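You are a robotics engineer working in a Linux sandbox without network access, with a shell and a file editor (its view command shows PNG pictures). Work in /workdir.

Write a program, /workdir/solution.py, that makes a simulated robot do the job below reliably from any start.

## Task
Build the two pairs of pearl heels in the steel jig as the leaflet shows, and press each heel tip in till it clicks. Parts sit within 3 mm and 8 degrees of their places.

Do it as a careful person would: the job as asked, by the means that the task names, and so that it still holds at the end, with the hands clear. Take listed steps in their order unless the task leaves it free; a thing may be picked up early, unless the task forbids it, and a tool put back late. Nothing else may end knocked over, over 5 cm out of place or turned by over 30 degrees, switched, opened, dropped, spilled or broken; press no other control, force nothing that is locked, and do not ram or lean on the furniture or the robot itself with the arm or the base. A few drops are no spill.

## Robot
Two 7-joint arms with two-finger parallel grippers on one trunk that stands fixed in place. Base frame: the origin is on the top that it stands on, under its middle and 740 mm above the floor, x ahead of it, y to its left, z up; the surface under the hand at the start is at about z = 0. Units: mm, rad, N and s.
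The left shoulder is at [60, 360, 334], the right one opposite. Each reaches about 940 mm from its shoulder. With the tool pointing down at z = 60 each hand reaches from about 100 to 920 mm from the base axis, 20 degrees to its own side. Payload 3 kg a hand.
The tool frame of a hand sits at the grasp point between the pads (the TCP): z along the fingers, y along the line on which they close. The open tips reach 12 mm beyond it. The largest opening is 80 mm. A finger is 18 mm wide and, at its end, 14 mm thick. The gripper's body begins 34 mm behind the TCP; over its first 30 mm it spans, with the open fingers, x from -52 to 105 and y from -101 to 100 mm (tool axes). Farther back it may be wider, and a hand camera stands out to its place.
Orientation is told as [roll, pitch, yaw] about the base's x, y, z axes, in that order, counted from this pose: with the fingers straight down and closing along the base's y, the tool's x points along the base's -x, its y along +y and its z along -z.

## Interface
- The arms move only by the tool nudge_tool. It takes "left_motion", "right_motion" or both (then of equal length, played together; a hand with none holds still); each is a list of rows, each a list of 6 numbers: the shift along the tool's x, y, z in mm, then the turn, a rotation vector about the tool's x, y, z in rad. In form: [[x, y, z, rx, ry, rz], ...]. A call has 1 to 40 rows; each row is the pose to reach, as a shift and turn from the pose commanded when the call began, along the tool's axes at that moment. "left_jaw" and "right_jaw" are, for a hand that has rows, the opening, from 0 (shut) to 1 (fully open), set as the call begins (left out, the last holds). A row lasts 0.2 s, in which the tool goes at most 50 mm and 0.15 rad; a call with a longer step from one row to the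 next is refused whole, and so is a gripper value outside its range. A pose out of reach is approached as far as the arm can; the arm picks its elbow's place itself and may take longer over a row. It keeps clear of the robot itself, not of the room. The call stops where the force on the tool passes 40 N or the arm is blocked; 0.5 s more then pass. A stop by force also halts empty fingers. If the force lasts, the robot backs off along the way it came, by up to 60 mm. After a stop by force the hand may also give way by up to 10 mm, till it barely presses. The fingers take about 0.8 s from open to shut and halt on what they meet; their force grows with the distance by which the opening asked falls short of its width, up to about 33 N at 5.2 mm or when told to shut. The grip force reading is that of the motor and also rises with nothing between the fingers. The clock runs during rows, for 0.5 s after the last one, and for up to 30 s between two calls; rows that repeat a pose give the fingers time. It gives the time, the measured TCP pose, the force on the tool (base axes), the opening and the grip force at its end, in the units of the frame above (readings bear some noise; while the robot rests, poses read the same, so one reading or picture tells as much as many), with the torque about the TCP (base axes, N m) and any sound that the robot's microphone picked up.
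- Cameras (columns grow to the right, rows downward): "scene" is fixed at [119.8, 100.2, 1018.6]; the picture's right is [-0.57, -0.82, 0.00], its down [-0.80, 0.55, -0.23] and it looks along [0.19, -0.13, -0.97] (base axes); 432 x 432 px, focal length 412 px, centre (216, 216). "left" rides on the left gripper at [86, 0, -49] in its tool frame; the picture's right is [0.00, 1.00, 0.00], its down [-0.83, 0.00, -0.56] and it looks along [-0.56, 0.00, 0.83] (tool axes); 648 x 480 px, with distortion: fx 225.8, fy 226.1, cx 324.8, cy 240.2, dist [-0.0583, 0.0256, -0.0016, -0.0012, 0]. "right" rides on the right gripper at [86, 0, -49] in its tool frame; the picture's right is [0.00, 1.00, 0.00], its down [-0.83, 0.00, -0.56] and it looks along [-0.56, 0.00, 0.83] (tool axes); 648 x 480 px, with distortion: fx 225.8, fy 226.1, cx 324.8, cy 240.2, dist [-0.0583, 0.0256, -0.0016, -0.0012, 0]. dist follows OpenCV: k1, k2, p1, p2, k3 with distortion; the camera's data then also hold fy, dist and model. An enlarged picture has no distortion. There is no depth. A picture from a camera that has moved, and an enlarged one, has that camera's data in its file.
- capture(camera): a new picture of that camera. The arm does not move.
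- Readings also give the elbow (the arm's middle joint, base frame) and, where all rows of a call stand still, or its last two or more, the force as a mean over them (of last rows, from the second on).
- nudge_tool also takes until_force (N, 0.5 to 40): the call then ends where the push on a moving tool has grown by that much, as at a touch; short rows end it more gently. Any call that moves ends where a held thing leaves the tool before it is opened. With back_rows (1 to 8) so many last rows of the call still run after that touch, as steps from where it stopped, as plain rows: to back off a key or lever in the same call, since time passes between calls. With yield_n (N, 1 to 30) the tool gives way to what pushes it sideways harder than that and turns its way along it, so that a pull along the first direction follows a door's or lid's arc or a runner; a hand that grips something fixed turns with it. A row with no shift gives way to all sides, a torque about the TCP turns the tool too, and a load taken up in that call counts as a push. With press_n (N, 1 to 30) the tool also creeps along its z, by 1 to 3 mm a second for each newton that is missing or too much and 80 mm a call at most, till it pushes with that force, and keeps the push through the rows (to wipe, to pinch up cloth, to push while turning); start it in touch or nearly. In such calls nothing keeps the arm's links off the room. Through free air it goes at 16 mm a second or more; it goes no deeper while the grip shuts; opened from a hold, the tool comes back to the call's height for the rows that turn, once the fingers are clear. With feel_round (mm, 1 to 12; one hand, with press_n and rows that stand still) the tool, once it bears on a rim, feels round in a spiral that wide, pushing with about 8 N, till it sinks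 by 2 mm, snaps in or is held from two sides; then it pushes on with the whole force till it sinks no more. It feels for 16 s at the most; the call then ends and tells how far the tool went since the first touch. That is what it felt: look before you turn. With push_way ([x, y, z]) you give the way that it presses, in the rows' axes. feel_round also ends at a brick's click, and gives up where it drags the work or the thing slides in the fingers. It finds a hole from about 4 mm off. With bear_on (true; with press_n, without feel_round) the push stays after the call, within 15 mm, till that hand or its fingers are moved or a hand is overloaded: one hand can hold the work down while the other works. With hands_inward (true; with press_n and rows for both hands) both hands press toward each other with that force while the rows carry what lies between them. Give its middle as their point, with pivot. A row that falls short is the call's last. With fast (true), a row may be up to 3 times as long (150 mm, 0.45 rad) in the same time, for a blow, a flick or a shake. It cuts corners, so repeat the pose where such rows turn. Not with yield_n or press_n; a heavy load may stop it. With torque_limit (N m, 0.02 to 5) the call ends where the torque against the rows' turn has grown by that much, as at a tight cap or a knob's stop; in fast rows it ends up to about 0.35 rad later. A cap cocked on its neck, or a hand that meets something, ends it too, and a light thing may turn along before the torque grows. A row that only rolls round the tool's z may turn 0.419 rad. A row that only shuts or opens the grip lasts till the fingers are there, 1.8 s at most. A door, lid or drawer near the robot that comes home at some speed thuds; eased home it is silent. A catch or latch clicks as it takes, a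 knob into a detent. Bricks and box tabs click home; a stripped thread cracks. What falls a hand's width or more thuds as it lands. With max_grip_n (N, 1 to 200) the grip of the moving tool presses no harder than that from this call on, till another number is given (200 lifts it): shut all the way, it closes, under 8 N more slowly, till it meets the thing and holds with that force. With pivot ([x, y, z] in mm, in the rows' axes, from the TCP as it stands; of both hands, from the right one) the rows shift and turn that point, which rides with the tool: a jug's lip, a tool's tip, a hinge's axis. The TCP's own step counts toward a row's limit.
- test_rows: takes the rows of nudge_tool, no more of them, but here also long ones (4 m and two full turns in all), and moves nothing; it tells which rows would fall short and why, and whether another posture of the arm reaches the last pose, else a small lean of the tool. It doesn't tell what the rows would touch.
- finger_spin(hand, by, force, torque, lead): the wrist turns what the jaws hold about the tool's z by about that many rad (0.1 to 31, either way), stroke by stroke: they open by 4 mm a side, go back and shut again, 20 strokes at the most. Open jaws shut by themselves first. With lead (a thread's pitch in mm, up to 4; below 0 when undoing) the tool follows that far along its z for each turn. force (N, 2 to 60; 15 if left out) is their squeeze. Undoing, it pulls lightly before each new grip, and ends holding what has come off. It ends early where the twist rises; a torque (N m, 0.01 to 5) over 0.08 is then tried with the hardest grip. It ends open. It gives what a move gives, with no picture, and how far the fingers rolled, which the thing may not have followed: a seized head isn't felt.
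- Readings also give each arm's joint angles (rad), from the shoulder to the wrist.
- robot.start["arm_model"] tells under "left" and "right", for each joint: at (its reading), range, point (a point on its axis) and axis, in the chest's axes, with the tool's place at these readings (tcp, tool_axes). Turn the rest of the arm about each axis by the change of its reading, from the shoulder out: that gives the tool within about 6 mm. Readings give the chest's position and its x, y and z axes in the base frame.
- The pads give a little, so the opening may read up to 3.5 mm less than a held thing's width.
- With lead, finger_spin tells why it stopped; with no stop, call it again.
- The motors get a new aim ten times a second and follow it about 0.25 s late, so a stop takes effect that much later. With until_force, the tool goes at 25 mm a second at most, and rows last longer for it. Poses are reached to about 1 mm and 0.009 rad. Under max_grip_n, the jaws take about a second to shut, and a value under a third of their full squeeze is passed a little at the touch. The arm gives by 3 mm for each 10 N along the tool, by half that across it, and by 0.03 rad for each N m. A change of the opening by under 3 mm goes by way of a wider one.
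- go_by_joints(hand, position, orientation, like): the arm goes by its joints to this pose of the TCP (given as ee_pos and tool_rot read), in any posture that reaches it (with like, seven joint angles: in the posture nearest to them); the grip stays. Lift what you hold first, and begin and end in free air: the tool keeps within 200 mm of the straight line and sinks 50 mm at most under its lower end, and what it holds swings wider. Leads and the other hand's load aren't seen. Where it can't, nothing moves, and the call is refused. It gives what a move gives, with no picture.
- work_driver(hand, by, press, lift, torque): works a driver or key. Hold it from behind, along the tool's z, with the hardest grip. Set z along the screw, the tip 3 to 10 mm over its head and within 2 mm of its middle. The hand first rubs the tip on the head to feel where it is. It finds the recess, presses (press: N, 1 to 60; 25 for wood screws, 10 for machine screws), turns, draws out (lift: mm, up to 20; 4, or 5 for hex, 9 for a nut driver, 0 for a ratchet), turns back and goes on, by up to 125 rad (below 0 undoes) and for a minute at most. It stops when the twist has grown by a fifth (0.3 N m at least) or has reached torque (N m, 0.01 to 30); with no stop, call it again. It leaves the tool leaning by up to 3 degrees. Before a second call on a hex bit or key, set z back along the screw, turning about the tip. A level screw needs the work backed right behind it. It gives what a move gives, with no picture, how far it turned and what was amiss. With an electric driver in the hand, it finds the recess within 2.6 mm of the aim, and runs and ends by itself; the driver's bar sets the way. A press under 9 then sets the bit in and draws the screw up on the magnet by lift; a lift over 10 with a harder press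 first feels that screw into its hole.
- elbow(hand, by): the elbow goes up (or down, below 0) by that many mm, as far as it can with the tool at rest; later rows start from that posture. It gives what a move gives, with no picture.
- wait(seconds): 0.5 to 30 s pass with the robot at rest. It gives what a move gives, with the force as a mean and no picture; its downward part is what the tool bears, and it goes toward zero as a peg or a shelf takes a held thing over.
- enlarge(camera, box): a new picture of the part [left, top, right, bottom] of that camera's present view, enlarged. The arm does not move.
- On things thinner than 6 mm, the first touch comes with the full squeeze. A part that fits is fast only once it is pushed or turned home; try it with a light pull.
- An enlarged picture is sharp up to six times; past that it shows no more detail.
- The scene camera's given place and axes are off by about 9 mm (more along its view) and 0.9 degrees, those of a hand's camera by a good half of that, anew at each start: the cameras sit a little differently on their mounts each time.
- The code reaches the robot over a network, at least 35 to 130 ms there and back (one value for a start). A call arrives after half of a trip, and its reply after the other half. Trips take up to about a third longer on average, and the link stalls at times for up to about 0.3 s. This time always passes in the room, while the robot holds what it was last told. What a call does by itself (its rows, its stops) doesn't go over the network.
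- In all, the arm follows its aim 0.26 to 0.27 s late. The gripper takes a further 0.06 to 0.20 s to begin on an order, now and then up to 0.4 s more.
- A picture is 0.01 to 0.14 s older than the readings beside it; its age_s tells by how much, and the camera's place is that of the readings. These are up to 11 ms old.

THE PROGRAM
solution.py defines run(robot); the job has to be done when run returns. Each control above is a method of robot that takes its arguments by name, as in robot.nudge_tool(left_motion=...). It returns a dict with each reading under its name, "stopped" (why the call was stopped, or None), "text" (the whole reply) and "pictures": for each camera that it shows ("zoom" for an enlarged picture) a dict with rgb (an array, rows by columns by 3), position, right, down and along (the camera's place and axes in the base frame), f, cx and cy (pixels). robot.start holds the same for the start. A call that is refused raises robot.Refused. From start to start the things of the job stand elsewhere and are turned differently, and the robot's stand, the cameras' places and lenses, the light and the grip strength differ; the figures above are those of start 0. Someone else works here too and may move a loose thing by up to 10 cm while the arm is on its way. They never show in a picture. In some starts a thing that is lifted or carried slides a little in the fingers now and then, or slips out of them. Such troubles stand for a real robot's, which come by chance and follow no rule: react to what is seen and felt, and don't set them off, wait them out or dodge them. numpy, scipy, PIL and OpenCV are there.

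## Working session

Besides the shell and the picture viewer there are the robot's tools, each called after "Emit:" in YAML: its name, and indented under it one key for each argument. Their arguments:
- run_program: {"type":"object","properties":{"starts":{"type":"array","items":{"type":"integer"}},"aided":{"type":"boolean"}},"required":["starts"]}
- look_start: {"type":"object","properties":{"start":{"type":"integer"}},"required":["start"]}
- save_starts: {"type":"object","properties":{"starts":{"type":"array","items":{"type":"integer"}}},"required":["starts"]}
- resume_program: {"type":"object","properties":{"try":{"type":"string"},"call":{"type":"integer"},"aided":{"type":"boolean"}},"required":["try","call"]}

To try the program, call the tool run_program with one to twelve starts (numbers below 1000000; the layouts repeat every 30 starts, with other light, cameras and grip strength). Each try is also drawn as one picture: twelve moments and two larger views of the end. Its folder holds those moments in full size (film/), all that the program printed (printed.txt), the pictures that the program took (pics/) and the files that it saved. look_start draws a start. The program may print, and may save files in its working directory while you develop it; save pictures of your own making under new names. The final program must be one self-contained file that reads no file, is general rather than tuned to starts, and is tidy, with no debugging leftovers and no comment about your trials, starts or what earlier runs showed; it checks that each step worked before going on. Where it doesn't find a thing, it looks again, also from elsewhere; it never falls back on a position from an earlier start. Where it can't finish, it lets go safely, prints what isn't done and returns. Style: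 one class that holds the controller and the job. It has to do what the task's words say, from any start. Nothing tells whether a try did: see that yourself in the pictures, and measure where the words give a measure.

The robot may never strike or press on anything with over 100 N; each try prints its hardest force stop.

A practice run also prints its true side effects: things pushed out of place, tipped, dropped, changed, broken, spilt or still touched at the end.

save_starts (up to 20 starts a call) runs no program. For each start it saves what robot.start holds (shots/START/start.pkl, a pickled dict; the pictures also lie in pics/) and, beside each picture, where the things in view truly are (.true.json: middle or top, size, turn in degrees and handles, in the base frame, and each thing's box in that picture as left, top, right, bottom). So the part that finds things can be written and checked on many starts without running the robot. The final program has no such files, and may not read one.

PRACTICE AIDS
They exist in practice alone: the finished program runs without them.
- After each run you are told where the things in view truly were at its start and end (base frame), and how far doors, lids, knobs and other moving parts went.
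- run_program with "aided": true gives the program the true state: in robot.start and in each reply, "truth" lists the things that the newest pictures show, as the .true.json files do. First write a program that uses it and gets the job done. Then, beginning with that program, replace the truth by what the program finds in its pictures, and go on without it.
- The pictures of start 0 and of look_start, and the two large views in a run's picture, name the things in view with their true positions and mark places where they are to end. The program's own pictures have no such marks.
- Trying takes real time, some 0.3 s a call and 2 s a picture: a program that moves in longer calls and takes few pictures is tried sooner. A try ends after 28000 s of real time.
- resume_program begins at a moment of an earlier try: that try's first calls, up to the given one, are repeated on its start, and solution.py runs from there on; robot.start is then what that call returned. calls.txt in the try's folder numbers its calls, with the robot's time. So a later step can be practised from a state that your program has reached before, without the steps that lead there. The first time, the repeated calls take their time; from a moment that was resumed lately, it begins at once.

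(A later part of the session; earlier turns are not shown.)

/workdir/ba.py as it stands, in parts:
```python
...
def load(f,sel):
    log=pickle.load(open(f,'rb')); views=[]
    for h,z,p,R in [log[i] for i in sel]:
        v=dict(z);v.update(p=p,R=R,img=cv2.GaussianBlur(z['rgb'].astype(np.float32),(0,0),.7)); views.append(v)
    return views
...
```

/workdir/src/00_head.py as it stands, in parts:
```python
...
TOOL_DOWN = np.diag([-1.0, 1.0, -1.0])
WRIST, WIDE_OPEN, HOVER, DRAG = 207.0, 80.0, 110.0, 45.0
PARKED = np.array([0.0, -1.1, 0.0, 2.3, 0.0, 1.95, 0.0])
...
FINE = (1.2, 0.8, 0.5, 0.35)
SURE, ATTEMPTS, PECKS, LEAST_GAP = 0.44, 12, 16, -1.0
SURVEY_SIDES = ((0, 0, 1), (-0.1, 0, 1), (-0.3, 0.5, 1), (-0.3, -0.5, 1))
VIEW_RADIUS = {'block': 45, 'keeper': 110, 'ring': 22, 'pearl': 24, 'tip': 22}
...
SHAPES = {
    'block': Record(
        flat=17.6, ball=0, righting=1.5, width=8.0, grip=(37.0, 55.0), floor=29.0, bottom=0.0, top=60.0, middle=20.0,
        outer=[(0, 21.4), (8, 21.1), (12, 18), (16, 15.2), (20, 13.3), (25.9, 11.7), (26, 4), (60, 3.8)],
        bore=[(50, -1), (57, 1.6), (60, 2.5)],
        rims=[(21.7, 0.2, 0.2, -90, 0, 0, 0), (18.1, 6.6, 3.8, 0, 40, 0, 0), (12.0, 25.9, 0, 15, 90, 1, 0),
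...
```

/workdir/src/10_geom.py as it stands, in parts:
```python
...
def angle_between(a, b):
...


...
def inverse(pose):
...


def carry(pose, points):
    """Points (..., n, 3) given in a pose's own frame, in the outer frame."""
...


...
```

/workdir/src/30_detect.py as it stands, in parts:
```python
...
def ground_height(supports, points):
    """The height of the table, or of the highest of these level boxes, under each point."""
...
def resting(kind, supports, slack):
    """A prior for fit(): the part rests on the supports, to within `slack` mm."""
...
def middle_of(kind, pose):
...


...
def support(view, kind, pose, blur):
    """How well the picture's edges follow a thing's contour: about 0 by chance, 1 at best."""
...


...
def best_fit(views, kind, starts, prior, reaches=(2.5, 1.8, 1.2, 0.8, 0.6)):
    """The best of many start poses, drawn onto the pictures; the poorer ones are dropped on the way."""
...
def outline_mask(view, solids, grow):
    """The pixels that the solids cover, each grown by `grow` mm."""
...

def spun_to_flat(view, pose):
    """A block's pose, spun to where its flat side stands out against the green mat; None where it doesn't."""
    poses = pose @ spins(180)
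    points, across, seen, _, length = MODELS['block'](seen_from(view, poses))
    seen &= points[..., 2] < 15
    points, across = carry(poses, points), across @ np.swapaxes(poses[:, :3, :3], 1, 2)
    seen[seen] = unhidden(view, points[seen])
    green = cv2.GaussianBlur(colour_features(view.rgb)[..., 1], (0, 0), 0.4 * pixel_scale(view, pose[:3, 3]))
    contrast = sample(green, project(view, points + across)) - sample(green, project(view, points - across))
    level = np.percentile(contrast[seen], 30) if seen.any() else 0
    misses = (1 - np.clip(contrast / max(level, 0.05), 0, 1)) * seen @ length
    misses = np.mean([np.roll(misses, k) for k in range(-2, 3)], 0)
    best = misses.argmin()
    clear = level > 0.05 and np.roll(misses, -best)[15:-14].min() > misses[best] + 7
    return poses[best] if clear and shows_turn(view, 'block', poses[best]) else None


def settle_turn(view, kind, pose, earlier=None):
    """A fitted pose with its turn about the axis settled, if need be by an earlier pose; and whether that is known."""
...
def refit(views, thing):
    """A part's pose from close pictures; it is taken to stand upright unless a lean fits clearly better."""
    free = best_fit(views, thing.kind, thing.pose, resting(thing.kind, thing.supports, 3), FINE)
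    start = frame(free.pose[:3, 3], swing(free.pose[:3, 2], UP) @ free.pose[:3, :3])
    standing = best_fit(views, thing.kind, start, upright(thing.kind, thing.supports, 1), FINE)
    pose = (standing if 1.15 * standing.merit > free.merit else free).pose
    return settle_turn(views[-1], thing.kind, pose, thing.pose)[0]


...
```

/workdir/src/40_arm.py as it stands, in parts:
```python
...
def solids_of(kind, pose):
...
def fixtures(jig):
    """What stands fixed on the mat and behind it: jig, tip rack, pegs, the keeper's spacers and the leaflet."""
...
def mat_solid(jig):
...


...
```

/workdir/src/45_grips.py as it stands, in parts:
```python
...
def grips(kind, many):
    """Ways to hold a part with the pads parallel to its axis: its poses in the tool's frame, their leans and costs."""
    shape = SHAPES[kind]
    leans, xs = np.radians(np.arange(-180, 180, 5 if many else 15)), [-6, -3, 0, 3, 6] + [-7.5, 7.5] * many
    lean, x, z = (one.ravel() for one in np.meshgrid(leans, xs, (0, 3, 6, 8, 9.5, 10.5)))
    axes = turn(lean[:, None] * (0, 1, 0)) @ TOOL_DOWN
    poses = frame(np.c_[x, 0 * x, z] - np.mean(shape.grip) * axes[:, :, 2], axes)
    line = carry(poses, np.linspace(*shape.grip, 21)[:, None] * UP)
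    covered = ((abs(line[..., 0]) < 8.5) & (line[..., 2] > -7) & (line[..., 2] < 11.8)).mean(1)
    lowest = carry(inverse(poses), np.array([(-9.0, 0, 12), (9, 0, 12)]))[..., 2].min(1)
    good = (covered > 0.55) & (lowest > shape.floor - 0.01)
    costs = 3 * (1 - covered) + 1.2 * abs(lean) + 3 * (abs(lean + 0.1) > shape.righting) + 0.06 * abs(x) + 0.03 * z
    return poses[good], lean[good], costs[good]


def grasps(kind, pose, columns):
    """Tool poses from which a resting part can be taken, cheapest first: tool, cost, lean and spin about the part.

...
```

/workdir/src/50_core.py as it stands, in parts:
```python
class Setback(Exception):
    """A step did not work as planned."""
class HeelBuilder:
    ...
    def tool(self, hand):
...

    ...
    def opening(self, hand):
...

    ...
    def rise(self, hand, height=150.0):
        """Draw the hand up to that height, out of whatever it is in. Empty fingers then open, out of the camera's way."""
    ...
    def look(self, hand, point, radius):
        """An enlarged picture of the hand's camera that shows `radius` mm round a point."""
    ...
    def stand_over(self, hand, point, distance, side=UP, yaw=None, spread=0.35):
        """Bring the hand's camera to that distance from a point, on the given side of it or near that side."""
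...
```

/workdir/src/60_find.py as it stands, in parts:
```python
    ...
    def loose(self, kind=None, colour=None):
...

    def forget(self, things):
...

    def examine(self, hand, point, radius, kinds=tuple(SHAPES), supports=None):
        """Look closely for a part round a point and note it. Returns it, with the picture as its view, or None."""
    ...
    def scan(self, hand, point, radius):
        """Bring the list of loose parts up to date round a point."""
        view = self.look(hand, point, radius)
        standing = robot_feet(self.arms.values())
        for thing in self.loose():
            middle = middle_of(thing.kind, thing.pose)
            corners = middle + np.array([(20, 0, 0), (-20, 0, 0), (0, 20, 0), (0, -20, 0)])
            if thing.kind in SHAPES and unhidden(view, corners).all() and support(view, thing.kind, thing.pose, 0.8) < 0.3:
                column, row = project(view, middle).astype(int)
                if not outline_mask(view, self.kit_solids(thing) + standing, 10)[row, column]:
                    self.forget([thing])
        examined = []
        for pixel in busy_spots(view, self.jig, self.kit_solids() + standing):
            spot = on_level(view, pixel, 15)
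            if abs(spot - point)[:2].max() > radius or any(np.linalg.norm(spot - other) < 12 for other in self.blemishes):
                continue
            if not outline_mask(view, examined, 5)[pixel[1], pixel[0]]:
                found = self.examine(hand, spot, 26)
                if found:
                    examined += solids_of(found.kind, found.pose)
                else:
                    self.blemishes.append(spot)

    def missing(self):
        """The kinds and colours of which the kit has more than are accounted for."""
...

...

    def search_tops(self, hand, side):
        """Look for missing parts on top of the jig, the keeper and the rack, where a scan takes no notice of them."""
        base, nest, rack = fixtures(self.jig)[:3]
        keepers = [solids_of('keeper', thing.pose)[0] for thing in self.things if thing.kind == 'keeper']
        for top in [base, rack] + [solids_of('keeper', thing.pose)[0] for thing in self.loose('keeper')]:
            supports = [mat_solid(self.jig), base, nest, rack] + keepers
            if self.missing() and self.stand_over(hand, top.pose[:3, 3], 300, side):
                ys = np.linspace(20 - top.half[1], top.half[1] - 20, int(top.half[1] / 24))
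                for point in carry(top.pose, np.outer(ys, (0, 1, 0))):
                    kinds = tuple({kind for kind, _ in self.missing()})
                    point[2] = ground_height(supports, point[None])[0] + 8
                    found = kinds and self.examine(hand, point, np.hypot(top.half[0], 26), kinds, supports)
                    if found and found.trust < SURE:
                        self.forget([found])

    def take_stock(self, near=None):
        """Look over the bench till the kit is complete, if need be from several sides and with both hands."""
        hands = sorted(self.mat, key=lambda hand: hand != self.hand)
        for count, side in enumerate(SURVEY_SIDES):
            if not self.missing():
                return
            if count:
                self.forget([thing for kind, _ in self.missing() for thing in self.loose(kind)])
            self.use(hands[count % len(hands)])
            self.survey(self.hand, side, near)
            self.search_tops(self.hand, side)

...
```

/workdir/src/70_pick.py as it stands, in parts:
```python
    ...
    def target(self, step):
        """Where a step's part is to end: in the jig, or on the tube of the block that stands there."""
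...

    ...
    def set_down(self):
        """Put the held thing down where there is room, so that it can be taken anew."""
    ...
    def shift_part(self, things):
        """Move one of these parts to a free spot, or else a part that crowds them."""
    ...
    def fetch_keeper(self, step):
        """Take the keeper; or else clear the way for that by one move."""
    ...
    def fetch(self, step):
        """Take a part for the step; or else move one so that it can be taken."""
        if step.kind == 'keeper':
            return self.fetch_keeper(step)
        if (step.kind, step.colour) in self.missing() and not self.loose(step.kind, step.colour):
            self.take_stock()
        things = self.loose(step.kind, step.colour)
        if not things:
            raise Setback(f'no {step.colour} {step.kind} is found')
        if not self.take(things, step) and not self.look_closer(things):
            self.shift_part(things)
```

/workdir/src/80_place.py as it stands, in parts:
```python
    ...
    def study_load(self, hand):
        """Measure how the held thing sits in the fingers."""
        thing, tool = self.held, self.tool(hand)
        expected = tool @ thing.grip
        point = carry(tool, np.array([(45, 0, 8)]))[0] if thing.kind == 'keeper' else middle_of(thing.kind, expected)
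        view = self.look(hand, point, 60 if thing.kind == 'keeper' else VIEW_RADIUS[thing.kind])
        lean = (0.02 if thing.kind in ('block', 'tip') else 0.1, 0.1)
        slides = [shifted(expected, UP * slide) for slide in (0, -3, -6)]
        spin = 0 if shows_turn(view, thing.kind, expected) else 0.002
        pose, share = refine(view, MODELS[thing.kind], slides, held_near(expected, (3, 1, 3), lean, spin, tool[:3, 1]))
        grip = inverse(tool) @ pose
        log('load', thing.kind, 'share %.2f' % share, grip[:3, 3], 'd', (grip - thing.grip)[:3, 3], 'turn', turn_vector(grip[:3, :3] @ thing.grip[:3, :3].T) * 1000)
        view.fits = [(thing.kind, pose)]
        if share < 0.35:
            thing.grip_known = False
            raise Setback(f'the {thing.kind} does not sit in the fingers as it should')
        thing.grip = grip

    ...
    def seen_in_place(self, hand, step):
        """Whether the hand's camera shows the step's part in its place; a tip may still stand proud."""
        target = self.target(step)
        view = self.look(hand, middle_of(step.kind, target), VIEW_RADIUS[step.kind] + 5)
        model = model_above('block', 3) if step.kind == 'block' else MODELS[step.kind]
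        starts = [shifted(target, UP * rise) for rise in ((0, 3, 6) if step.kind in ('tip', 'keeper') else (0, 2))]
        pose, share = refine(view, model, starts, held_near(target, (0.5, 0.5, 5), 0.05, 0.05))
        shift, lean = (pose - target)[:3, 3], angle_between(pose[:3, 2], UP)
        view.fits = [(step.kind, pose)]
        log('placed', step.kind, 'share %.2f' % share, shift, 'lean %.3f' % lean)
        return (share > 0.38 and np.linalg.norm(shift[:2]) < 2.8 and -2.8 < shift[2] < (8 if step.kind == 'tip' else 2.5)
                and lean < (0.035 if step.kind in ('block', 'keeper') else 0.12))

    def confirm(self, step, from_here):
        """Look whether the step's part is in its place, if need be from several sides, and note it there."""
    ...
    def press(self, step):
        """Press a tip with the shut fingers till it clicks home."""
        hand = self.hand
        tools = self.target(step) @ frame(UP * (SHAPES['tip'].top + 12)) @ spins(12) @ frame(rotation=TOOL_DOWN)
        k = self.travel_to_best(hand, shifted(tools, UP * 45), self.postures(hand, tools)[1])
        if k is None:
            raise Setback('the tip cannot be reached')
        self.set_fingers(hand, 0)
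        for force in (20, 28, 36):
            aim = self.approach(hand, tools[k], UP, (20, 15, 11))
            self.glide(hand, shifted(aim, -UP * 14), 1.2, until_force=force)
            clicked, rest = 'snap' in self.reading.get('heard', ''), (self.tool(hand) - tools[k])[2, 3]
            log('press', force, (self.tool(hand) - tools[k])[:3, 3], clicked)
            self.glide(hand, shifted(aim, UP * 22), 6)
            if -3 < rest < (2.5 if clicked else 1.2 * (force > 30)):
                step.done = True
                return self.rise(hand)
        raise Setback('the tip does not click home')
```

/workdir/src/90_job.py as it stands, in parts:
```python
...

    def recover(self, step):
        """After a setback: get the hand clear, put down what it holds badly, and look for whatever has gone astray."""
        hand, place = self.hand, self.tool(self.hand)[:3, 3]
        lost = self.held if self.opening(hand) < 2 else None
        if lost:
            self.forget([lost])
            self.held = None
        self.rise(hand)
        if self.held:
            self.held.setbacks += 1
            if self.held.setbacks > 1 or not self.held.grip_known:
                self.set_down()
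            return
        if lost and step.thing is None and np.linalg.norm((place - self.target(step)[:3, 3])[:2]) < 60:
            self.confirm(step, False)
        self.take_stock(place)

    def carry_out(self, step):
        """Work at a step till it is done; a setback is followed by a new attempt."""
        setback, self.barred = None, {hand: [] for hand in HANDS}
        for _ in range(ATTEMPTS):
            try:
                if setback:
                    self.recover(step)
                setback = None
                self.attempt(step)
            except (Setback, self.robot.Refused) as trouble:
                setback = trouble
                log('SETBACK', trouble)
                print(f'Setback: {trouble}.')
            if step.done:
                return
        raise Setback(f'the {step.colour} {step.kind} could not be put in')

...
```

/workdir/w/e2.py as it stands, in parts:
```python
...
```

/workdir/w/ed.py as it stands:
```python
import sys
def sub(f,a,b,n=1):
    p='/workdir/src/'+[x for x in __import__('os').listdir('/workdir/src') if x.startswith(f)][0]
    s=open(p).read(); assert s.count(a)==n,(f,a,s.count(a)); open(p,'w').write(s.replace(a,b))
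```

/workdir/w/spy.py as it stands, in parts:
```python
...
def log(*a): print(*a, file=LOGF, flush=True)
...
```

View /workdir/v/a.png

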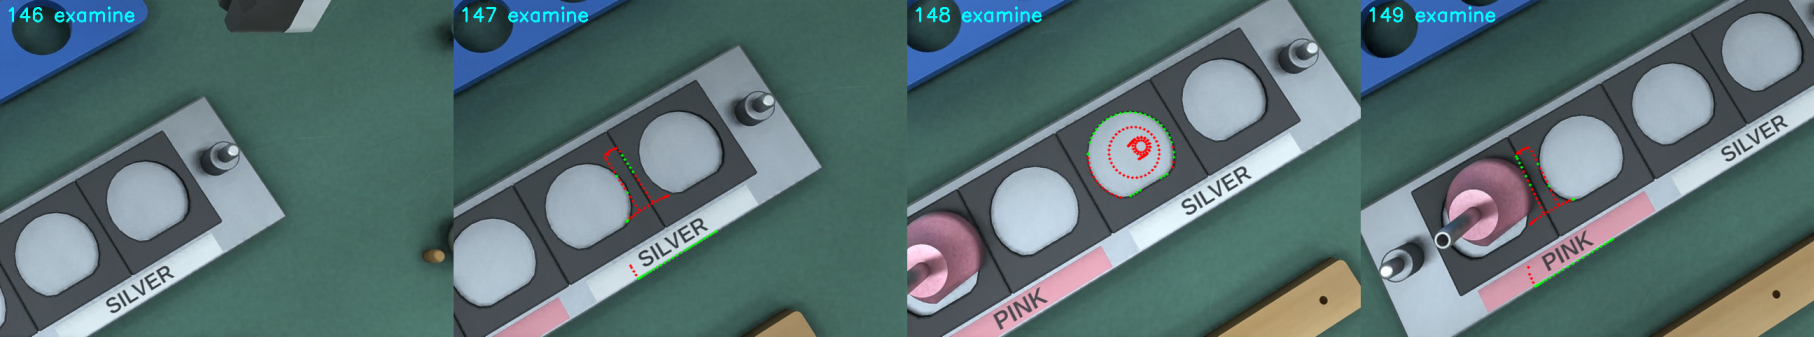

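```bash
cd /workdir && python - <<'E'
import json,collections
c=collections.Counter()
for s in range(20):
    for t in json.load(open(f'shots/{s}/pics/000_scene.true.json'))['things']:
        if 'tip' in t['name'] or 'block' in t['name']: c[t['name'].split()[-1],t['centre'][2],t.get('tilt')]+=1
print(sorted(c.items()))
E
cat > w/p.py <<'E'
from ed import sub
sub('60', '''            if not outline_mask(view, examined, 5)[pixel[1], pixel[0]]:
                found = self.examine(hand, spot, 26)
                if found:
                    examined += solids_of(found.kind, found.pose)
                else:
                    self.blemishes.append(spot)
''', '''            for reach in (26, 11):
                if outline_mask(view, examined, 5)[pixel[1], pixel[0]]:
                    break
                found = self.examine(hand, spot, reach)
                if found is None:
                    self.blemishes.append(spot)
                    break
                examined += solids_of(found.kind, found.pose)
''')
s=open('/workdir/src/60_find.py').read()
a=s.index("    def search_tops"); b=s.index("    def take_stock")
sub('60', s[a:b], '''    def second_look(self, hand, thing, side):
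        """Whether a part also shows from another side than that on which it was found; its pose gains by it."""
        middle = middle_of(thing.kind, thing.pose)
        for across in (1, -1) if side[1] <= 0 else (-1, 1):
            if self.stand_over(hand, middle, 220, np.add(side, (-0.45, 0.5 * across, 0)), spread=0.25):
                view = self.look(hand, middle, VIEW_RADIUS[thing.kind] + 8)
                found = best_fit([thing.view, view], thing.kind, thing.pose, resting(thing.kind, thing.supports, 3))
                view.fits = [(thing.kind, found.pose)]
                log('second', thing.kind, thing.pose[:3, 3], thing.pose[:3, 2], 'trust %.2f share %.2f sup %.2f %.2f' % (thing.trust, found.share, support(thing.view, thing.kind, found.pose, 0.4), support(view, thing.kind, found.pose, 0.4)))
                if found.share > 0.42 and all(support(one, thing.kind, found.pose, 0.4) > 0.33 for one in (thing.view, view)):
                    thing.pose = settle_turn(view, thing.kind, found.pose, thing.pose)[0]
                    return True
        return False

    def search_tops(self, hand, side):
        """Look for missing parts on top of the jig, the rack and the keeper, where a scan takes no notice of them."""
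        base, nest, rack = fixtures(self.jig)[:3]
        plates = [solids_of('keeper', thing.pose)[0] for thing in self.things if thing.kind == 'keeper']
        supports = [mat_solid(self.jig), base, nest, rack] + plates
        for top in [base, rack] + plates[:len(self.loose('keeper'))]:
            kinds = tuple(sorted({kind for kind, _ in self.missing()}))
            if not (kinds and self.stand_over(hand, top.pose[:3, 3], 300, side)):
                continue
            ys = np.linspace(20 - top.half[1], top.half[1] - 20, int(top.half[1] / 24))
            points = carry(top.pose, np.outer(ys, (0, 1, 0)))
            points[:, 2] = ground_height(supports, points) + 8
            finds = [self.examine(hand, point, np.hypot(top.half[0], 26), kinds, supports) for point in points]
            self.forget([thing for thing in self.loose() if any(thing is found for found in finds)
                         and not (thing.trust > 0.38 and self.second_look(hand, thing, side))])

''')
sub('60', '''thing.pose = settle_turn(view, thing.kind, found.pose, thing.pose)[0]
                    return True''', '''thing.pose = settle_turn(view, thing.kind, found.pose, thing.pose)[0]
                    thing.trust = max(thing.trust, SURE + 0.05)
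                    return True''')
sub('30', '''    pose = (standing if 1.15 * standing.merit > free.merit else free).pose
''', '''    on_its_pin = thing.kind == 'tip' and free.pose[2, 2] > 0.94
    pose = (standing if on_its_pin or 1.15 * standing.merit > free.merit else free).pose
''')
sub('30', '''def spun_to_flat(view, pose):''', '''def hides_lean(eye, kind, poses):
    """Whether a tip is seen so nearly along its axis that its lean cannot be told."""
    return (kind == 'tip') & (angle_between(eye - poses[..., :3, 3], poses[..., :3, 2]) < 0.5)


def spun_to_flat(view, pose):''')
sub('45', '''    return poses[good], lean[good], costs[good]



''', '''    costs += hides_lean(CAMERA_PLACE, kind, poses)
    return poses[good], lean[good], costs[good]

''')
sub('00', "WRIST, WIDE_OPEN,", "CAMERA_PLACE = np.array([86.0, 0.0, -49.0])\nWRIST, WIDE_OPEN,")
sub('80', '''        lean = (0.02 if thing.kind in ('block', 'tip') else 0.1, 0.1)
''', '''        lean = (0.02 if thing.kind in ('block', 'tip') else 0.1, 0.1)
        if hides_lean(view.pose[:3, 3], thing.kind, expected):
            lean = 0.001
''')
sub('80', '''        return (share > 0.38 and np.linalg''', '''        return (share > 0.38 and not hides_lean(view.pose[:3, 3], step.kind, target) and np.linalg''')
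sub('80', '''            if -3 < rest < (2.5 if clicked else 1.2 * (force > 30)):
''', '''            if rest < -3:
                self.forget([step.thing])
                step.thing = None
                raise Setback('the tip has fallen off')
            if rest < (2.5 if clicked else 1.2 * (force > 30)):
''')
sub('70', '''        if step.kind == 'keeper':
            return self.fetch_keeper(step)
        if (step.kind, step.colour) in self.missing() and not self.loose(step.kind, step.colour):
            self.take_stock()
        things = self.loose(step.kind, step.colour)
        if not things:
''', '''        sort = step.kind, step.colour
        if sort in self.missing() and not self.loose(*sort):
            self.take_stock()
        strays = [thing for thing in self.loose() if thing.kind in SHAPES
                  and (abs(middle_of(thing.kind, inverse(self.jig) @ thing.pose)[:2]) < (50, 160)).all()]
        things = [thing for thing in strays or self.loose() if (thing.kind, thing.colour) == sort]
        if strays and not things:
            return self.shift_part(strays)
        if step.kind == 'keeper':
            return self.fetch_keeper(step)
        if not things:
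''')
sub('90', '''    def recover(self, step):
        """After a setback: get the hand clear, put down what it holds badly, and look for whatever has gone astray."""
        hand, place = self.hand, self.tool(self.hand)[:3, 3]
        lost = self.held if self.opening(hand) < 2 else None
        if lost:
            self.forget([lost])
            self.held = None
        self.rise(hand)
        if self.held:
            self.held.setbacks += 1
            if self.held.setbacks > 1 or not self.held.grip_known:
                self.set_down()
            return
        if lost and step.thing is None and np.linalg.norm((place - self.target(step)[:3, 3])[:2]) < 60:
            self.confirm(step, False)
        self.take_stock(place)
''', '''    def recover(self, step, afresh):
        """After a setback: get the hand clear, put down what it holds badly, and look for whatever has gone astray.

        afresh: no earlier finding of a loose part is trusted any more.
        """
        hand, place = self.hand, self.tool(self.hand)[:3, 3]
        if self.held and self.opening(hand) < 2:
            self.forget([self.held])
            self.held = None
        self.rise(hand)
        if self.held:
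            self.held.setbacks += 1
            if self.held.setbacks < 2 and self.held.grip_known and not afresh:
                return
            self.set_down()
        near_seat = np.linalg.norm((place - self.target(step)[:3, 3])[:2]) < 60
        if step.thing is None and (near_seat or afresh):
            self.confirm(step, False)
        if afresh:
            self.forget([thing for thing in self.loose() if thing.kind in SHAPES])
        self.take_stock(place)
''')
sub('90', '''        for _ in range(ATTEMPTS):
            try:
                if setback:
                    self.recover(step)
''', '''        for count in range(ATTEMPTS):
            try:
                if setback:
                    self.recover(step, count % 5 == 0)
''')
sub('00', "0.44, 12, 16", "0.44, 14, 16")
E
cd w && python p.py && cd .. && grep -n "def angle_between" -A4 src/10_geom.py && ./mk.sh w/spy.py w/e2.py w/e7.py
```

```text
[(('block', 30.0, 0), 6), (('block', 34.0, 15), 1), (('block', 35.0, 16), 1), (('block', 36.0, 17), 1), (('block', 36.0, 23), 1), (('block', 39.0, 0), 67), (('block', 43.0, 13), 1), (('block', 44.0, 14), 1), (('tip', 12.0, 0), 13), (('tip', 18.0, 90), 1), (('tip', 21.0, 0), 49)]Traceback (most recent call last):
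  File "/workdir/w/p.py", line 64, in <module>
    sub('45', '''    return poses[good], lean[good], costs[good]
    ~~~^^^^^^^^^^^^^^^^^^^^^^^^^^^^^^^^^^^^^^^^^^^^^^^^^^^^^^^^^
    
    
    ...<4 lines>...
    
    
    ''')
    ^^^^
  File "/workdir/w/ed.py", line 4, in sub
    s=open(p).read(); assert s.count(a)==n,(f,a,s.count(a)); open(p,'w').write(s.replace(a,b))
                             ^^^^^^^^^^^^^
AssertionError: ('45', '    return poses[good], lean[good], costs[good]\n\n\n\n', 0)
```

```bash
cd /workdir/w && python - <<'E'
s=open('p.py').read()
a=s.index("sub('45'")
t=s[a:].replace("costs[good]\n\n\n\n'''","costs[good]\n'''").replace("costs[good]\n\n''')","costs[good]\n''')")
open('p.py','w').write("from ed import sub\n"+t)
E
python p.py && cd .. && grep -n "def angle_between" -A4 src/10_geom.py && sed -n 20,30p src/45_grips.py && ./mk.sh w/spy.py w/e2.py w/e7.py && cat > w/t1.py <<'E'
from dev import *
p,l,c=grips('tip',False)
for a in np.unique(l): print(round(a,2), c[l==a].min().round(2), end=' | ')
print(hides_lean(np.array([0,0,100.]),'tip',np.eye(4)),hides_lean(np.array([0,0,100.]),'ring',np.eye(4)))
E
./py w/t1.py
```

```text
28:def angle_between(a, b):
29-    return np.arccos(np.clip(dot(unit(a), unit(b)), -1, 1))
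30-
31-
32-def swing(a, b):
    line = carry(poses, np.linspace(*shape.grip, 21)[:, None] * UP)
    covered = ((abs(line[..., 0]) < 8.5) & (line[..., 2] > -7) & (line[..., 2] < 11.8)).mean(1)
    lowest = carry(inverse(poses), np.array([(-9.0, 0, 12), (9, 0, 12)]))[..., 2].min(1)
    good = (covered > 0.55) & (lowest > shape.floor - 0.01)
    costs = 3 * (1 - covered) + 1.2 * abs(lean) + 3 * (abs(lean + 0.1) > shape.righting) + 0.06 * abs(x) + 0.03 * z
    costs += hides_lean(CAMERA_PLACE, kind, poses)
    return poses[good], lean[good], costs[good]


def grasps(kind, pose, columns):
    """Tool poses from which a resting part can be taken, cheapest first: tool, cost, lean and spin about the part.
2291 solution.py
-3.14 6.77 | -2.88 6.46 | -2.62 6.14 | -2.36 2.83 | -2.09 2.51 | -1.83 2.2 | -1.57 1.88 | -1.31 2.75 | -1.05 2.62 | -0.79 2.3 | -0.52 1.22 | -0.26 0.49 | 0.0 0.09 | 0.26 0.49 | 0.52 0.99 | 0.79 1.3 | 1.05 1.62 | 1.31 1.75 | 1.57 1.88 | 1.83 2.2 | 2.09 2.51 | 2.36 2.83 | 2.62 6.14 | 2.88 6.46 | True False
```

Emit:
run_program:
  starts: [5,14,17]

```text
start 5: the program ran to its end; ended at 1976 s after 1256 calls; force stops 0; side effects: none; picture: runs/026_start5/film.png
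truly, at the start (base frame, mm): keeper plate middle [466.0, 4.0, 25.0], turned -90.0 degrees; pink heel block middle [442.0, 270.0, 39.0], turned -135.0 degrees; gold crystal ring middle [465.0, -317.0, 13.0], turned -159.0 degrees; white pearl middle [156.0, -29.0, 13.0], turned 118.0 degrees; pink heel block middle [254.0, -359.0, 39.0], turned 59.0 degrees; gold crystal ring middle [512.0, 248.0, 13.0], turned 48.0 degrees; white pearl middle [100.0, 38.0, 15.0], turned -58.0 degrees; silver heel block middle [161.0, -210.0, 35.0], turned 24.0 degrees; silver crystal ring middle [186.0, 217.0, 13.0], turned -87.0 degrees; grey pearl middle [461.0, -229.0, 22.0], turned 150.0 degrees; silver heel block middle [192.0, 263.0, 39.0], turned -12.0 degrees; silver crystal ring middle [335.0, -236.0, 13.0], turned -143.0 degrees; grey pearl middle [220.0, 366.0, 22.0], turned 159.0 degrees; heel tip middle [192.0, -118.0, 21.0], turned -68.0 degrees; heel tip middle [170.0, 156.0, 12.0], turned 60.0 degrees; heel tip middle [246.0, -141.0, 21.0], turned 0.0 degrees
truly, at the end (base frame, mm): keeper plate middle [351.0, 4.0, 38.0], turned -90.0 degrees; pink heel block middle [354.0, 91.0, 49.0], turned -90.0 degrees; gold crystal ring middle [351.0, 91.0, 49.0], turned -128.0 degrees; white pearl middle [351.0, 91.0, 66.0], turned 148.0 degrees; pink heel block middle [353.0, 33.0, 49.0], turned -90.0 degrees; gold crystal ring middle [351.0, 33.0, 49.0], turned 47.0 degrees; white pearl middle [351.0, 33.0, 66.0], turned 145.0 degrees; silver heel block middle [353.0, -25.0, 49.0], turned -89.0 degrees; silver crystal ring middle [351.0, -25.0, 75.0], turned -45.0 degrees; grey pearl middle [351.0, -25.0, 58.0], turned 166.0 degrees; silver heel block middle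 [353.0, -82.0, 49.0], turned -91.0 degrees; silver crystal ring middle [351.0, -82.0, 75.0], turned -126.0 degrees; grey pearl middle [351.0, -82.0, 58.0], turned -127.0 degrees; heel tip middle [351.0, 91.0, 80.0], turned -89.0 degrees; heel tip middle [351.0, 33.0, 80.0], turned 63.0 degrees; heel tip middle [421.0, -105.0, 21.0], turned 78.0 degrees
Setback: the block has slipped.
Setback: the block has slipped.
Setback: the block has slipped.
Setback: the ring has slipped.
Setback: the pearl has slipped.
Setback: the pearl has slipped.
Setback: the tip has slipped.
Setback: the tip has slipped.
Setback: the tip has slipped.
Setback: the black tip is no longer there.
Stopped: the black tip could not be put in.
Not done: black tip.

start 14: the program ran to its end; ended at 2365 s after 1565 calls; force stops 0; side effects: none; picture: runs/026_start14/film.png
truly, at the start (base frame, mm): keeper plate middle [466.0, 104.0, 25.0], turned -90.0 degrees; pink heel block middle [334.0, 424.0, 39.0], turned 107.0 degrees; gold crystal ring middle [346.0, -249.0, 13.0], turned -158.0 degrees; white pearl middle [102.0, 129.0, 13.0], turned 106.0 degrees; pink heel block middle [375.0, -131.0, 39.0], turned 133.0 degrees; gold crystal ring middle [193.0, 219.0, 13.0], turned -101.0 degrees; white pearl middle [242.0, -128.0, 22.0], turned 8.0 degrees; silver heel block middle [250.0, -218.0, 39.0], turned -104.0 degrees; silver crystal ring middle [259.0, 236.0, 13.0], turned -30.0 degrees; grey pearl middle [83.0, -128.0, 13.0], turned -65.0 degrees; silver heel block middle [255.0, 297.0, 44.0], turned -8.0 degrees; silver crystal ring middle [194.0, -180.0, 13.0], turned 145.0 degrees; grey pearl middle [454.0, 406.0, 22.0], turned 16.0 degrees; heel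 tip middle [233.0, 482.0, 21.0], turned -30.0 degrees; heel tip middle [189.0, 146.0, 21.0], turned -7.0 degrees; heel tip middle [429.0, 296.0, 21.0], turned -54.0 degrees
truly, at the end (base frame, mm): keeper plate middle [351.0, 104.0, 38.0], turned -90.0 degrees; pink heel block middle [353.0, 133.0, 49.0], turned -89.0 degrees; gold crystal ring middle [351.0, 192.0, 49.0], turned -160.0 degrees; white pearl middle [351.0, 133.0, 66.0], turned -143.0 degrees; pink heel block middle [353.0, 191.0, 49.0], turned -90.0 degrees; gold crystal ring middle [352.0, 134.0, 49.0], turned -130.0 degrees; white pearl middle [351.0, 191.0, 66.0], turned 13.0 degrees; silver heel block middle [353.0, 17.0, 49.0], turned -91.0 degrees; silver crystal ring middle [351.0, 17.0, 75.0], turned -123.0 degrees; grey pearl middle [351.0, 17.0, 58.0], turned -50.0 degrees; silver heel block middle [353.0, 75.0, 49.0], turned -89.0 degrees; silver crystal ring middle [351.0, 75.0, 75.0], turned 177.0 degrees; grey pearl middle [351.0, 75.0, 58.0], turned -44.0 degrees; heel tip middle [351.0, 75.0, 80.0], turned -90.0 degrees; heel tip middle [351.0, 133.0, 80.0], turned -35.0 degrees; heel tip middle [351.0, 17.0, 80.0], turned -161.0 degrees
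Setback: the block has slipped.
Setback: the block does not sit in the fingers as it should.
Setback: the block has slipped.
Setback: the block has slipped.
Setback: the block has slipped.
Setback: the block has slipped.
Setback: the block does not go in.
Setback: the ring has slipped.
Setback: the pearl has slipped.
Setback: the pearl has slipped.
Setback: the ring has slipped.
Setback: the tip has slipped.
Setback: the tip has slipped.
Setback: the tip has slipped.
Both pairs of heels are built, and all four tips are pressed home.

start 17: the program ran to its end; ended at 11897 s after 6789 calls; force stops 0; side effects: none; picture: runs/026_start17/film.png
truly, at the start (base frame, mm): keeper plate middle [466.0, 4.0, 25.0], turned -90.0 degrees; pink heel block middle [278.0, 331.0, 39.0], turned 53.0 degrees; gold crystal ring middle [328.0, -281.0, 13.0], turned 69.0 degrees; white pearl middle [224.0, 164.0, 22.0], turned -115.0 degrees; pink heel block middle [280.0, -372.0, 39.0], turned 62.0 degrees; gold crystal ring middle [134.0, -8.0, 4.0], turned 169.0 degrees; white pearl middle [122.0, -238.0, 13.0], turned 28.0 degrees; silver heel block middle [125.0, -99.0, 30.0], turned 91.0 degrees; silver crystal ring middle [486.0, 327.0, 13.0], turned -158.0 degrees; grey pearl middle [472.0, -207.0, 22.0], turned 70.0 degrees; silver heel block middle [433.0, 318.0, 39.0], turned 6.0 degrees; silver crystal ring middle [362.0, -208.0, 13.0], turned 93.0 degrees; grey pearl middle [111.0, 157.0, 13.0], turned 39.0 degrees; heel tip middle [199.0, 371.0, 21.0], turned 57.0 degrees; heel tip middle [185.0, 28.0, 21.0], turned 1.0 degrees; heel tip middle [182.0, -17.0, 21.0], turned 36.0 degrees
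truly, at the end (base frame, mm): keeper plate middle [351.0, 5.0, 38.0], turned -90.0 degrees; pink heel block middle [353.0, 92.0, 49.0], turned -89.0 degrees; gold crystal ring middle [351.0, 92.0, 49.0], turned -145.0 degrees; white pearl middle [224.0, 164.0, 22.0], turned -115.0 degrees; pink heel block middle [353.0, 34.0, 49.0], turned -91.0 degrees; gold crystal ring middle [351.0, 34.0, 49.0], turned -161.0 degrees; white pearl middle [122.0, -238.0, 13.0], turned 28.0 degrees; silver heel block middle [353.0, -24.0, 49.0], turned -89.0 degrees; silver crystal ring middle [486.0, 327.0, 13.0], turned -158.0 degrees; grey pearl middle [521.0, -59.0, 23.0], turned 104.0 degrees; silver heel block middle [353.0, -83.0, 49.0], turned -91.0 degrees; silver crystal ring middle [362.0, -208.0, 13.0], turned 93.0 degrees; grey pearl middle [352.0, -24.0, 58.0], turned 54.0 degrees; heel tip middle [199.0, 371.0, 21.0], turned 57.0 degrees; heel tip middle [185.0, 28.0, 21.0], turned 1.0 degrees; heel tip middle [182.0, -17.0, 21.0], turned 36.0 degrees
Setback: the block has slipped.
Setback: the block has slipped.
Setback: the block has slipped.
Setback: the silver block is no longer there.
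Setback: the silver block is no longer there.
Setback: the silver block is no longer there.
Setback: the silver block is no longer there.
Setback: the ring has slipped.
Setback: the pearl has slipped.
Setback: no grey pearl is found.
Setback: no grey pearl is found.
Setback: no grey pearl is found.
Setback: no grey pearl is found.
Setback: no grey pearl is found.
Setback: no grey pearl is found.
Setback: no grey pearl is found.
Setback: no grey pearl is found.
Setback: no grey pearl is found.
Setback: no grey pearl is found.
Setback: no grey pearl is found.
Setback: no grey pearl is found.
Setback: no grey pearl is found.
Setback: no grey pearl is found.
Stopped: the grey pearl could not be put in.
Not done: grey pearl, white pearl, white pearl, silver ring, silver ring, black tip, black tip, black tip, black tip.
```

```bash
cd /workdir; grep -v '^  ' runs/026_start5/log.txt | grep "DROP\|SETB\|^take\|^placed\|^press\|^drag\|^second" | cut -c1-170 | tail -36; echo; grep -v '^  ' runs/026_start17/log.txt | grep "DROP\|SETB\|^take\|^placed\|^press\|^drag\|^second" | cut -c1-170 | head -60
```

```text
placed ring share 0.70 [ 0.34  0.69 -0.31] lean 0.006
take tip black trust 0.76 sup 0.38 [ 245.59 -140.73   26.29] [ 0.14 -0.13 -0.22] [ 0. -0.  1.] cost 2.48 True
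DROP tip 1.0 0.0 [350.8  90.7 130.4]
SETBACK the tip has slipped
placed tip share 0.12 [ 0.08 -0.05  5.92] lean 0.006
placed tip share 0.09 [-0.06  0.07  2.87] lean 0.003
take tip black trust 0.76 sup 0.40 [ 191.96 -117.93   26.35] [-0.04 -0.24 -0.44] [ 0. -0.  1.] cost 2.46 True
placed tip share 0.78 [-0.28  0.06  4.86] lean 0.006
press 20 [ 0.82 -1.05  0.3 ] True
take tip black trust 0.75 sup 0.35 [ 225.22 -295.72   26.25] [-0.06 -0.   -0.01] [-0. -0.  1.] cost 2.48 True
DROP tip 0.7 0.6 [313.8 -63.5 210.5]
SETBACK the tip has slipped
take tip black trust 0.74 sup 0.48 [169.83 155.88  17.37] [ 0.02  0.03 -0.03] [0. 0. 1.] cost 2.69 True
placed tip share 0.90 [0.29 0.16 5.66] lean 0.016
placed tip share 0.91 [ 0.07 -0.12  5.53] lean 0.010
press 20 [0.89 1.75 0.3 ] True
take tip black trust 0.77 sup 0.66 [293.57 -52.84  14.96] [-0.05 -0.06  1.48] [-0.15 -0.04 -0.99] cost 7.50 True
take tip black trust 0.59 sup 0.40 [ 353.31 -234.91   17.7 ] [0.07 0.02 0.19] [-1.    0.   -0.04] cost 5.76 True
placed tip share 0.79 [-0.06  0.27  3.14] lean 0.035
placed tip share 0.87 [ 0.11 -0.06  3.91] lean 0.021
press 20 [ 0.16 -0.85  0.4 ] True
drag 4.626893650591583 right [ 11.65 -43.47   0.  ] [-0.1  -0.28 -0.96] [263.7   51.14  18.31] [143.5]
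drag 3.69030264698565 right [11.65 43.47  0.  ] [ 0.  0. -1.] [268.28  55.55  17.05] [206.19]
take tip black trust 0.69 sup 0.41 [264.43  73.33  14.57] [-0.31  0.05  0.62] [ 0.01 -0.   -1.  ] cost 9.06 True
take tip black trust 0.67 sup 0.71 [344.2  287.7   14.78] [ 0.19 -0.04  0.22] [-0.  0. -1.] cost 6.43 True
take tip black trust 0.72 sup 0.37 [353.03 246.41  17.18] [ 0.06 -0.09  0.01] [-0.86 -0.5   0.  ] cost 4.61 True
DROP tip 1.0 0.6 [345.  -81.1 167.8]
SETBACK the tip has slipped
placed tip share 0.12 [0.15 0.18 5.37] lean 0.001
placed tip share 0.11 [-0.26  0.   -2.98] lean 0.003
drag 0.8437693795481845 left [ 31.82 -31.82   0.  ] [ 0.  0. -1.] [ 406.05 -115.76   17.15] [175.66]
second tip [318.84  63.84  29.29] [-1.    0.    0.08] trust 0.51 share 0.32 sup 0.55 -0.06
second tip [318.84  63.84  29.29] [-1.    0.    0.08] trust 0.51 share 0.23 sup 0.31 -0.07
drag 0.8437689222612433 left [11.65 43.47  0.  ] [ 0.  0. -1.] [ 411.14 -121.1    18.3 ] [220.88]
SETBACK the black tip is no longer there
drag 0.8437601811282878 right [11.65 43.47  0.  ] [ 0.  0. -1.] [ 410.71 -121.3    17.7 ] [261.9]

take block pink trust 0.74 sup 0.44 [280.12 330.24  29.38] [-0.17  0.21 -0.87] [-0.01  0.01  1.  ] cost 2.18 True
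DROP block 0.4 0.6 [308.  235.5 209.3]
SETBACK the block has slipped
take block pink trust 0.77 sup 0.49 [311.44 236.89  29.39] [-0.06 -0.23  0.51] [0. 0. 1.] cost 1.94 True
placed block share 0.67 [ 0.36  0.   -0.17] lean 0.012
take block pink trust 0.75 sup 0.45 [ 281.82 -372.77   29.32] [0.37 0.25 0.96] [-0. -0.  1.] cost 2.04 True
placed block share 0.75 [ 0.06  0.08 -0.5 ] lean 0.014
take block silver trust 0.51 sup 0.38 [127.02 -98.79  19.68] [ 0.04 -0.04  0.03] [-0.01  0.01  1.  ] cost 2.32 True
DROP block 0.7 0.0 [283.6 -47.3 170.9]
SETBACK the block has slipped
take block silver trust 0.68 sup 0.48 [284.15 -47.42  29.27] [0.23 0.26 0.69] [-0. -0.  1.] cost 1.96 True
placed block share 0.72 [ 0.02  0.16 -0.55] lean 0.013
take block silver trust 0.71 sup 0.43 [432.79 316.16  29.11] [-0.04 -0.23  0.27] [0. 0. 1.] cost 2.23 True
DROP block 0.7 0.6 [376.7  36.8 208.2]
SETBACK the block has slipped
SETBACK the silver block is no longer there
SETBACK the silver block is no longer there
SETBACK the silver block is no longer there
SETBACK the silver block is no longer there
placed block share 0.11 [ 0.02  0.32 -4.17] lean 0.005
placed block share 0.12 [-0.2   0.02 -2.74] lean 0.021
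take block silver trust 0.78 sup 0.40 [399.52  32.94  36.67] [ 0.02 -0.02  0.06] [0.46 0.03 0.89] cost 2.78 True
placed block share 0.77 [-0.33  0.28 -0.88] lean 0.012
placed keeper share 0.65 [0.41 0.54 0.28] lean 0.002
take ring gold trust 0.84 sup 0.50 [ 327.5  -281.16   12.94] [0.13 0.29 0.68] [ 0. -0.  1.] cost 3.00 True
DROP ring 0.4 0 [ 338.6 -132.5  168.6]
SETBACK the ring has slipped
take ring gold trust 0.81 sup 0.52 [ 340.7  -179.62   13.03] [-0.09  0.21  0.53] [ 0. -0.  1.] cost 3.00 True
placed ring share 0.70 [ 0.51  0.49 -0.55] lean 0.003
take ring gold trust 0.77 sup 0.49 [133.64  -7.99   3.74] [0.09 0.   0.26] [-0. -0.  1.] cost 3.27 True
placed ring share 0.68 [-0.76  0.93 -0.12] lean 0.007
take pearl grey trust 0.67 sup 0.43 [ 471.31 -207.27   21.95] [-0.48  0.31  1.27] [-0. -0.  1.] cost 2.03 True
DROP pearl 0.7 0 [385.7 -78.2 168.9]
SETBACK the pearl has slipped
second pearl [241.06 -70.51  36.27] [1.   0.05 0.04] trust 0.43 share 0.22 sup 0.47 -0.00
second pearl [241.06 -70.51  36.27] [1.   0.05 0.04] trust 0.43 share 0.22 sup 0.45 0.06
second pearl [237.82  78.62  36.08] [0.99 0.   0.15] trust 0.47 share 0.26 sup 0.45 0.10
second pearl [237.82  78.62  36.08] [0.99 0.   0.15] trust 0.47 share 0.27 sup 0.45 0.13
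second pearl [240.02 -60.64  36.03] [ 0.99 -0.    0.1 ] trust 0.46 share 0.22 sup 0.31 -0.01
second pearl [240.02 -60.64  36.03] [ 0.99 -0.    0.1 ] trust 0.46 share 0.13 sup 0.45 -0.00
second pearl [237.08  85.33  35.92] [ 0.98 -0.    0.19] trust 0.38 share 0.26 sup 0.39 0.15
second pearl [237.08  85.33  35.92] [ 0.98 -0.    0.19] trust 0.38 share 0.16 sup 0.28 0.07
take pearl grey trust 0.57 sup 0.51 [110.79 157.15  13.02] [-0.04  0.04  0.44] [ 0. -0.  1.] cost 3.31 True
placed pearl share 0.30 [-0.11  0.19  2.77] lean 0.003
placed pearl share 0.54 [0.43 0.73 0.36] lean 0.008
second pearl [237.23 -70.26  36.  ] [ 0.99 -0.    0.14] trust 0.39 share 0.17 sup 0.43 0.12
second pearl [237.23 -70.26  36.  ] [ 0.99 -0.    0.14] trust 0.39 share 0.27 sup 0.43 0.11
second pearl [237.43  78.95  36.11] [ 0.99 -0.    0.14] trust 0.40 share 0.26 sup 0.44 0.10
second pearl [237.43  78.95  36.11] [ 0.99 -0.    0.14] trust 0.40 share 0.18 sup 0.31 0.13
second pearl [235.72 -59.45  35.53] [0.97 0.01 0.24] trust 0.40 share 0.26 sup 0.17 0.33
second pearl [235.72 -59.45  35.53] [0.97 0.01 0.24] trust 0.40 share 0.25 sup 0.34 0.10
second pearl [236.81  88.29  36.37] [-0.01  0.99 -0.14] trust 0.47 share 0.26 sup 0.46 0.02
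second pearl [236.81  88.29  36.37] [-0.01  0.99 -0.14] trust 0.47 share 0.24 sup 0.46 0.03
second pearl [237.16 -79.71  35.72] [ 0.   -0.99 -0.14] trust 0.41 share 0.25 sup 0.34 0.02
second pearl [237.16 -79.71  35.72] [ 0.   -0.99 -0.14] trust 0.41 share 0.15 sup 0.45 0.03
second pearl [233.42  65.74  35.83] [ 0.94 -0.    0.34] trust 0.38 share 0.27 sup 0.21 0.35
second pearl [233.42  65.74  35.83] [ 0.94 -0.    0.34] trust 0.38 share 0.27 sup 0.21 0.34
SETBACK no grey pearl is found
second pearl [238.85  78.71  36.08] [1.   0.   0.04] trust 0.45 share 0.27 sup 0.41 0.15
second pearl [238.85  78.71  36.08] [1.   0.   0.04] trust 0.45 share 0.16 sup 0.28 0.11
```

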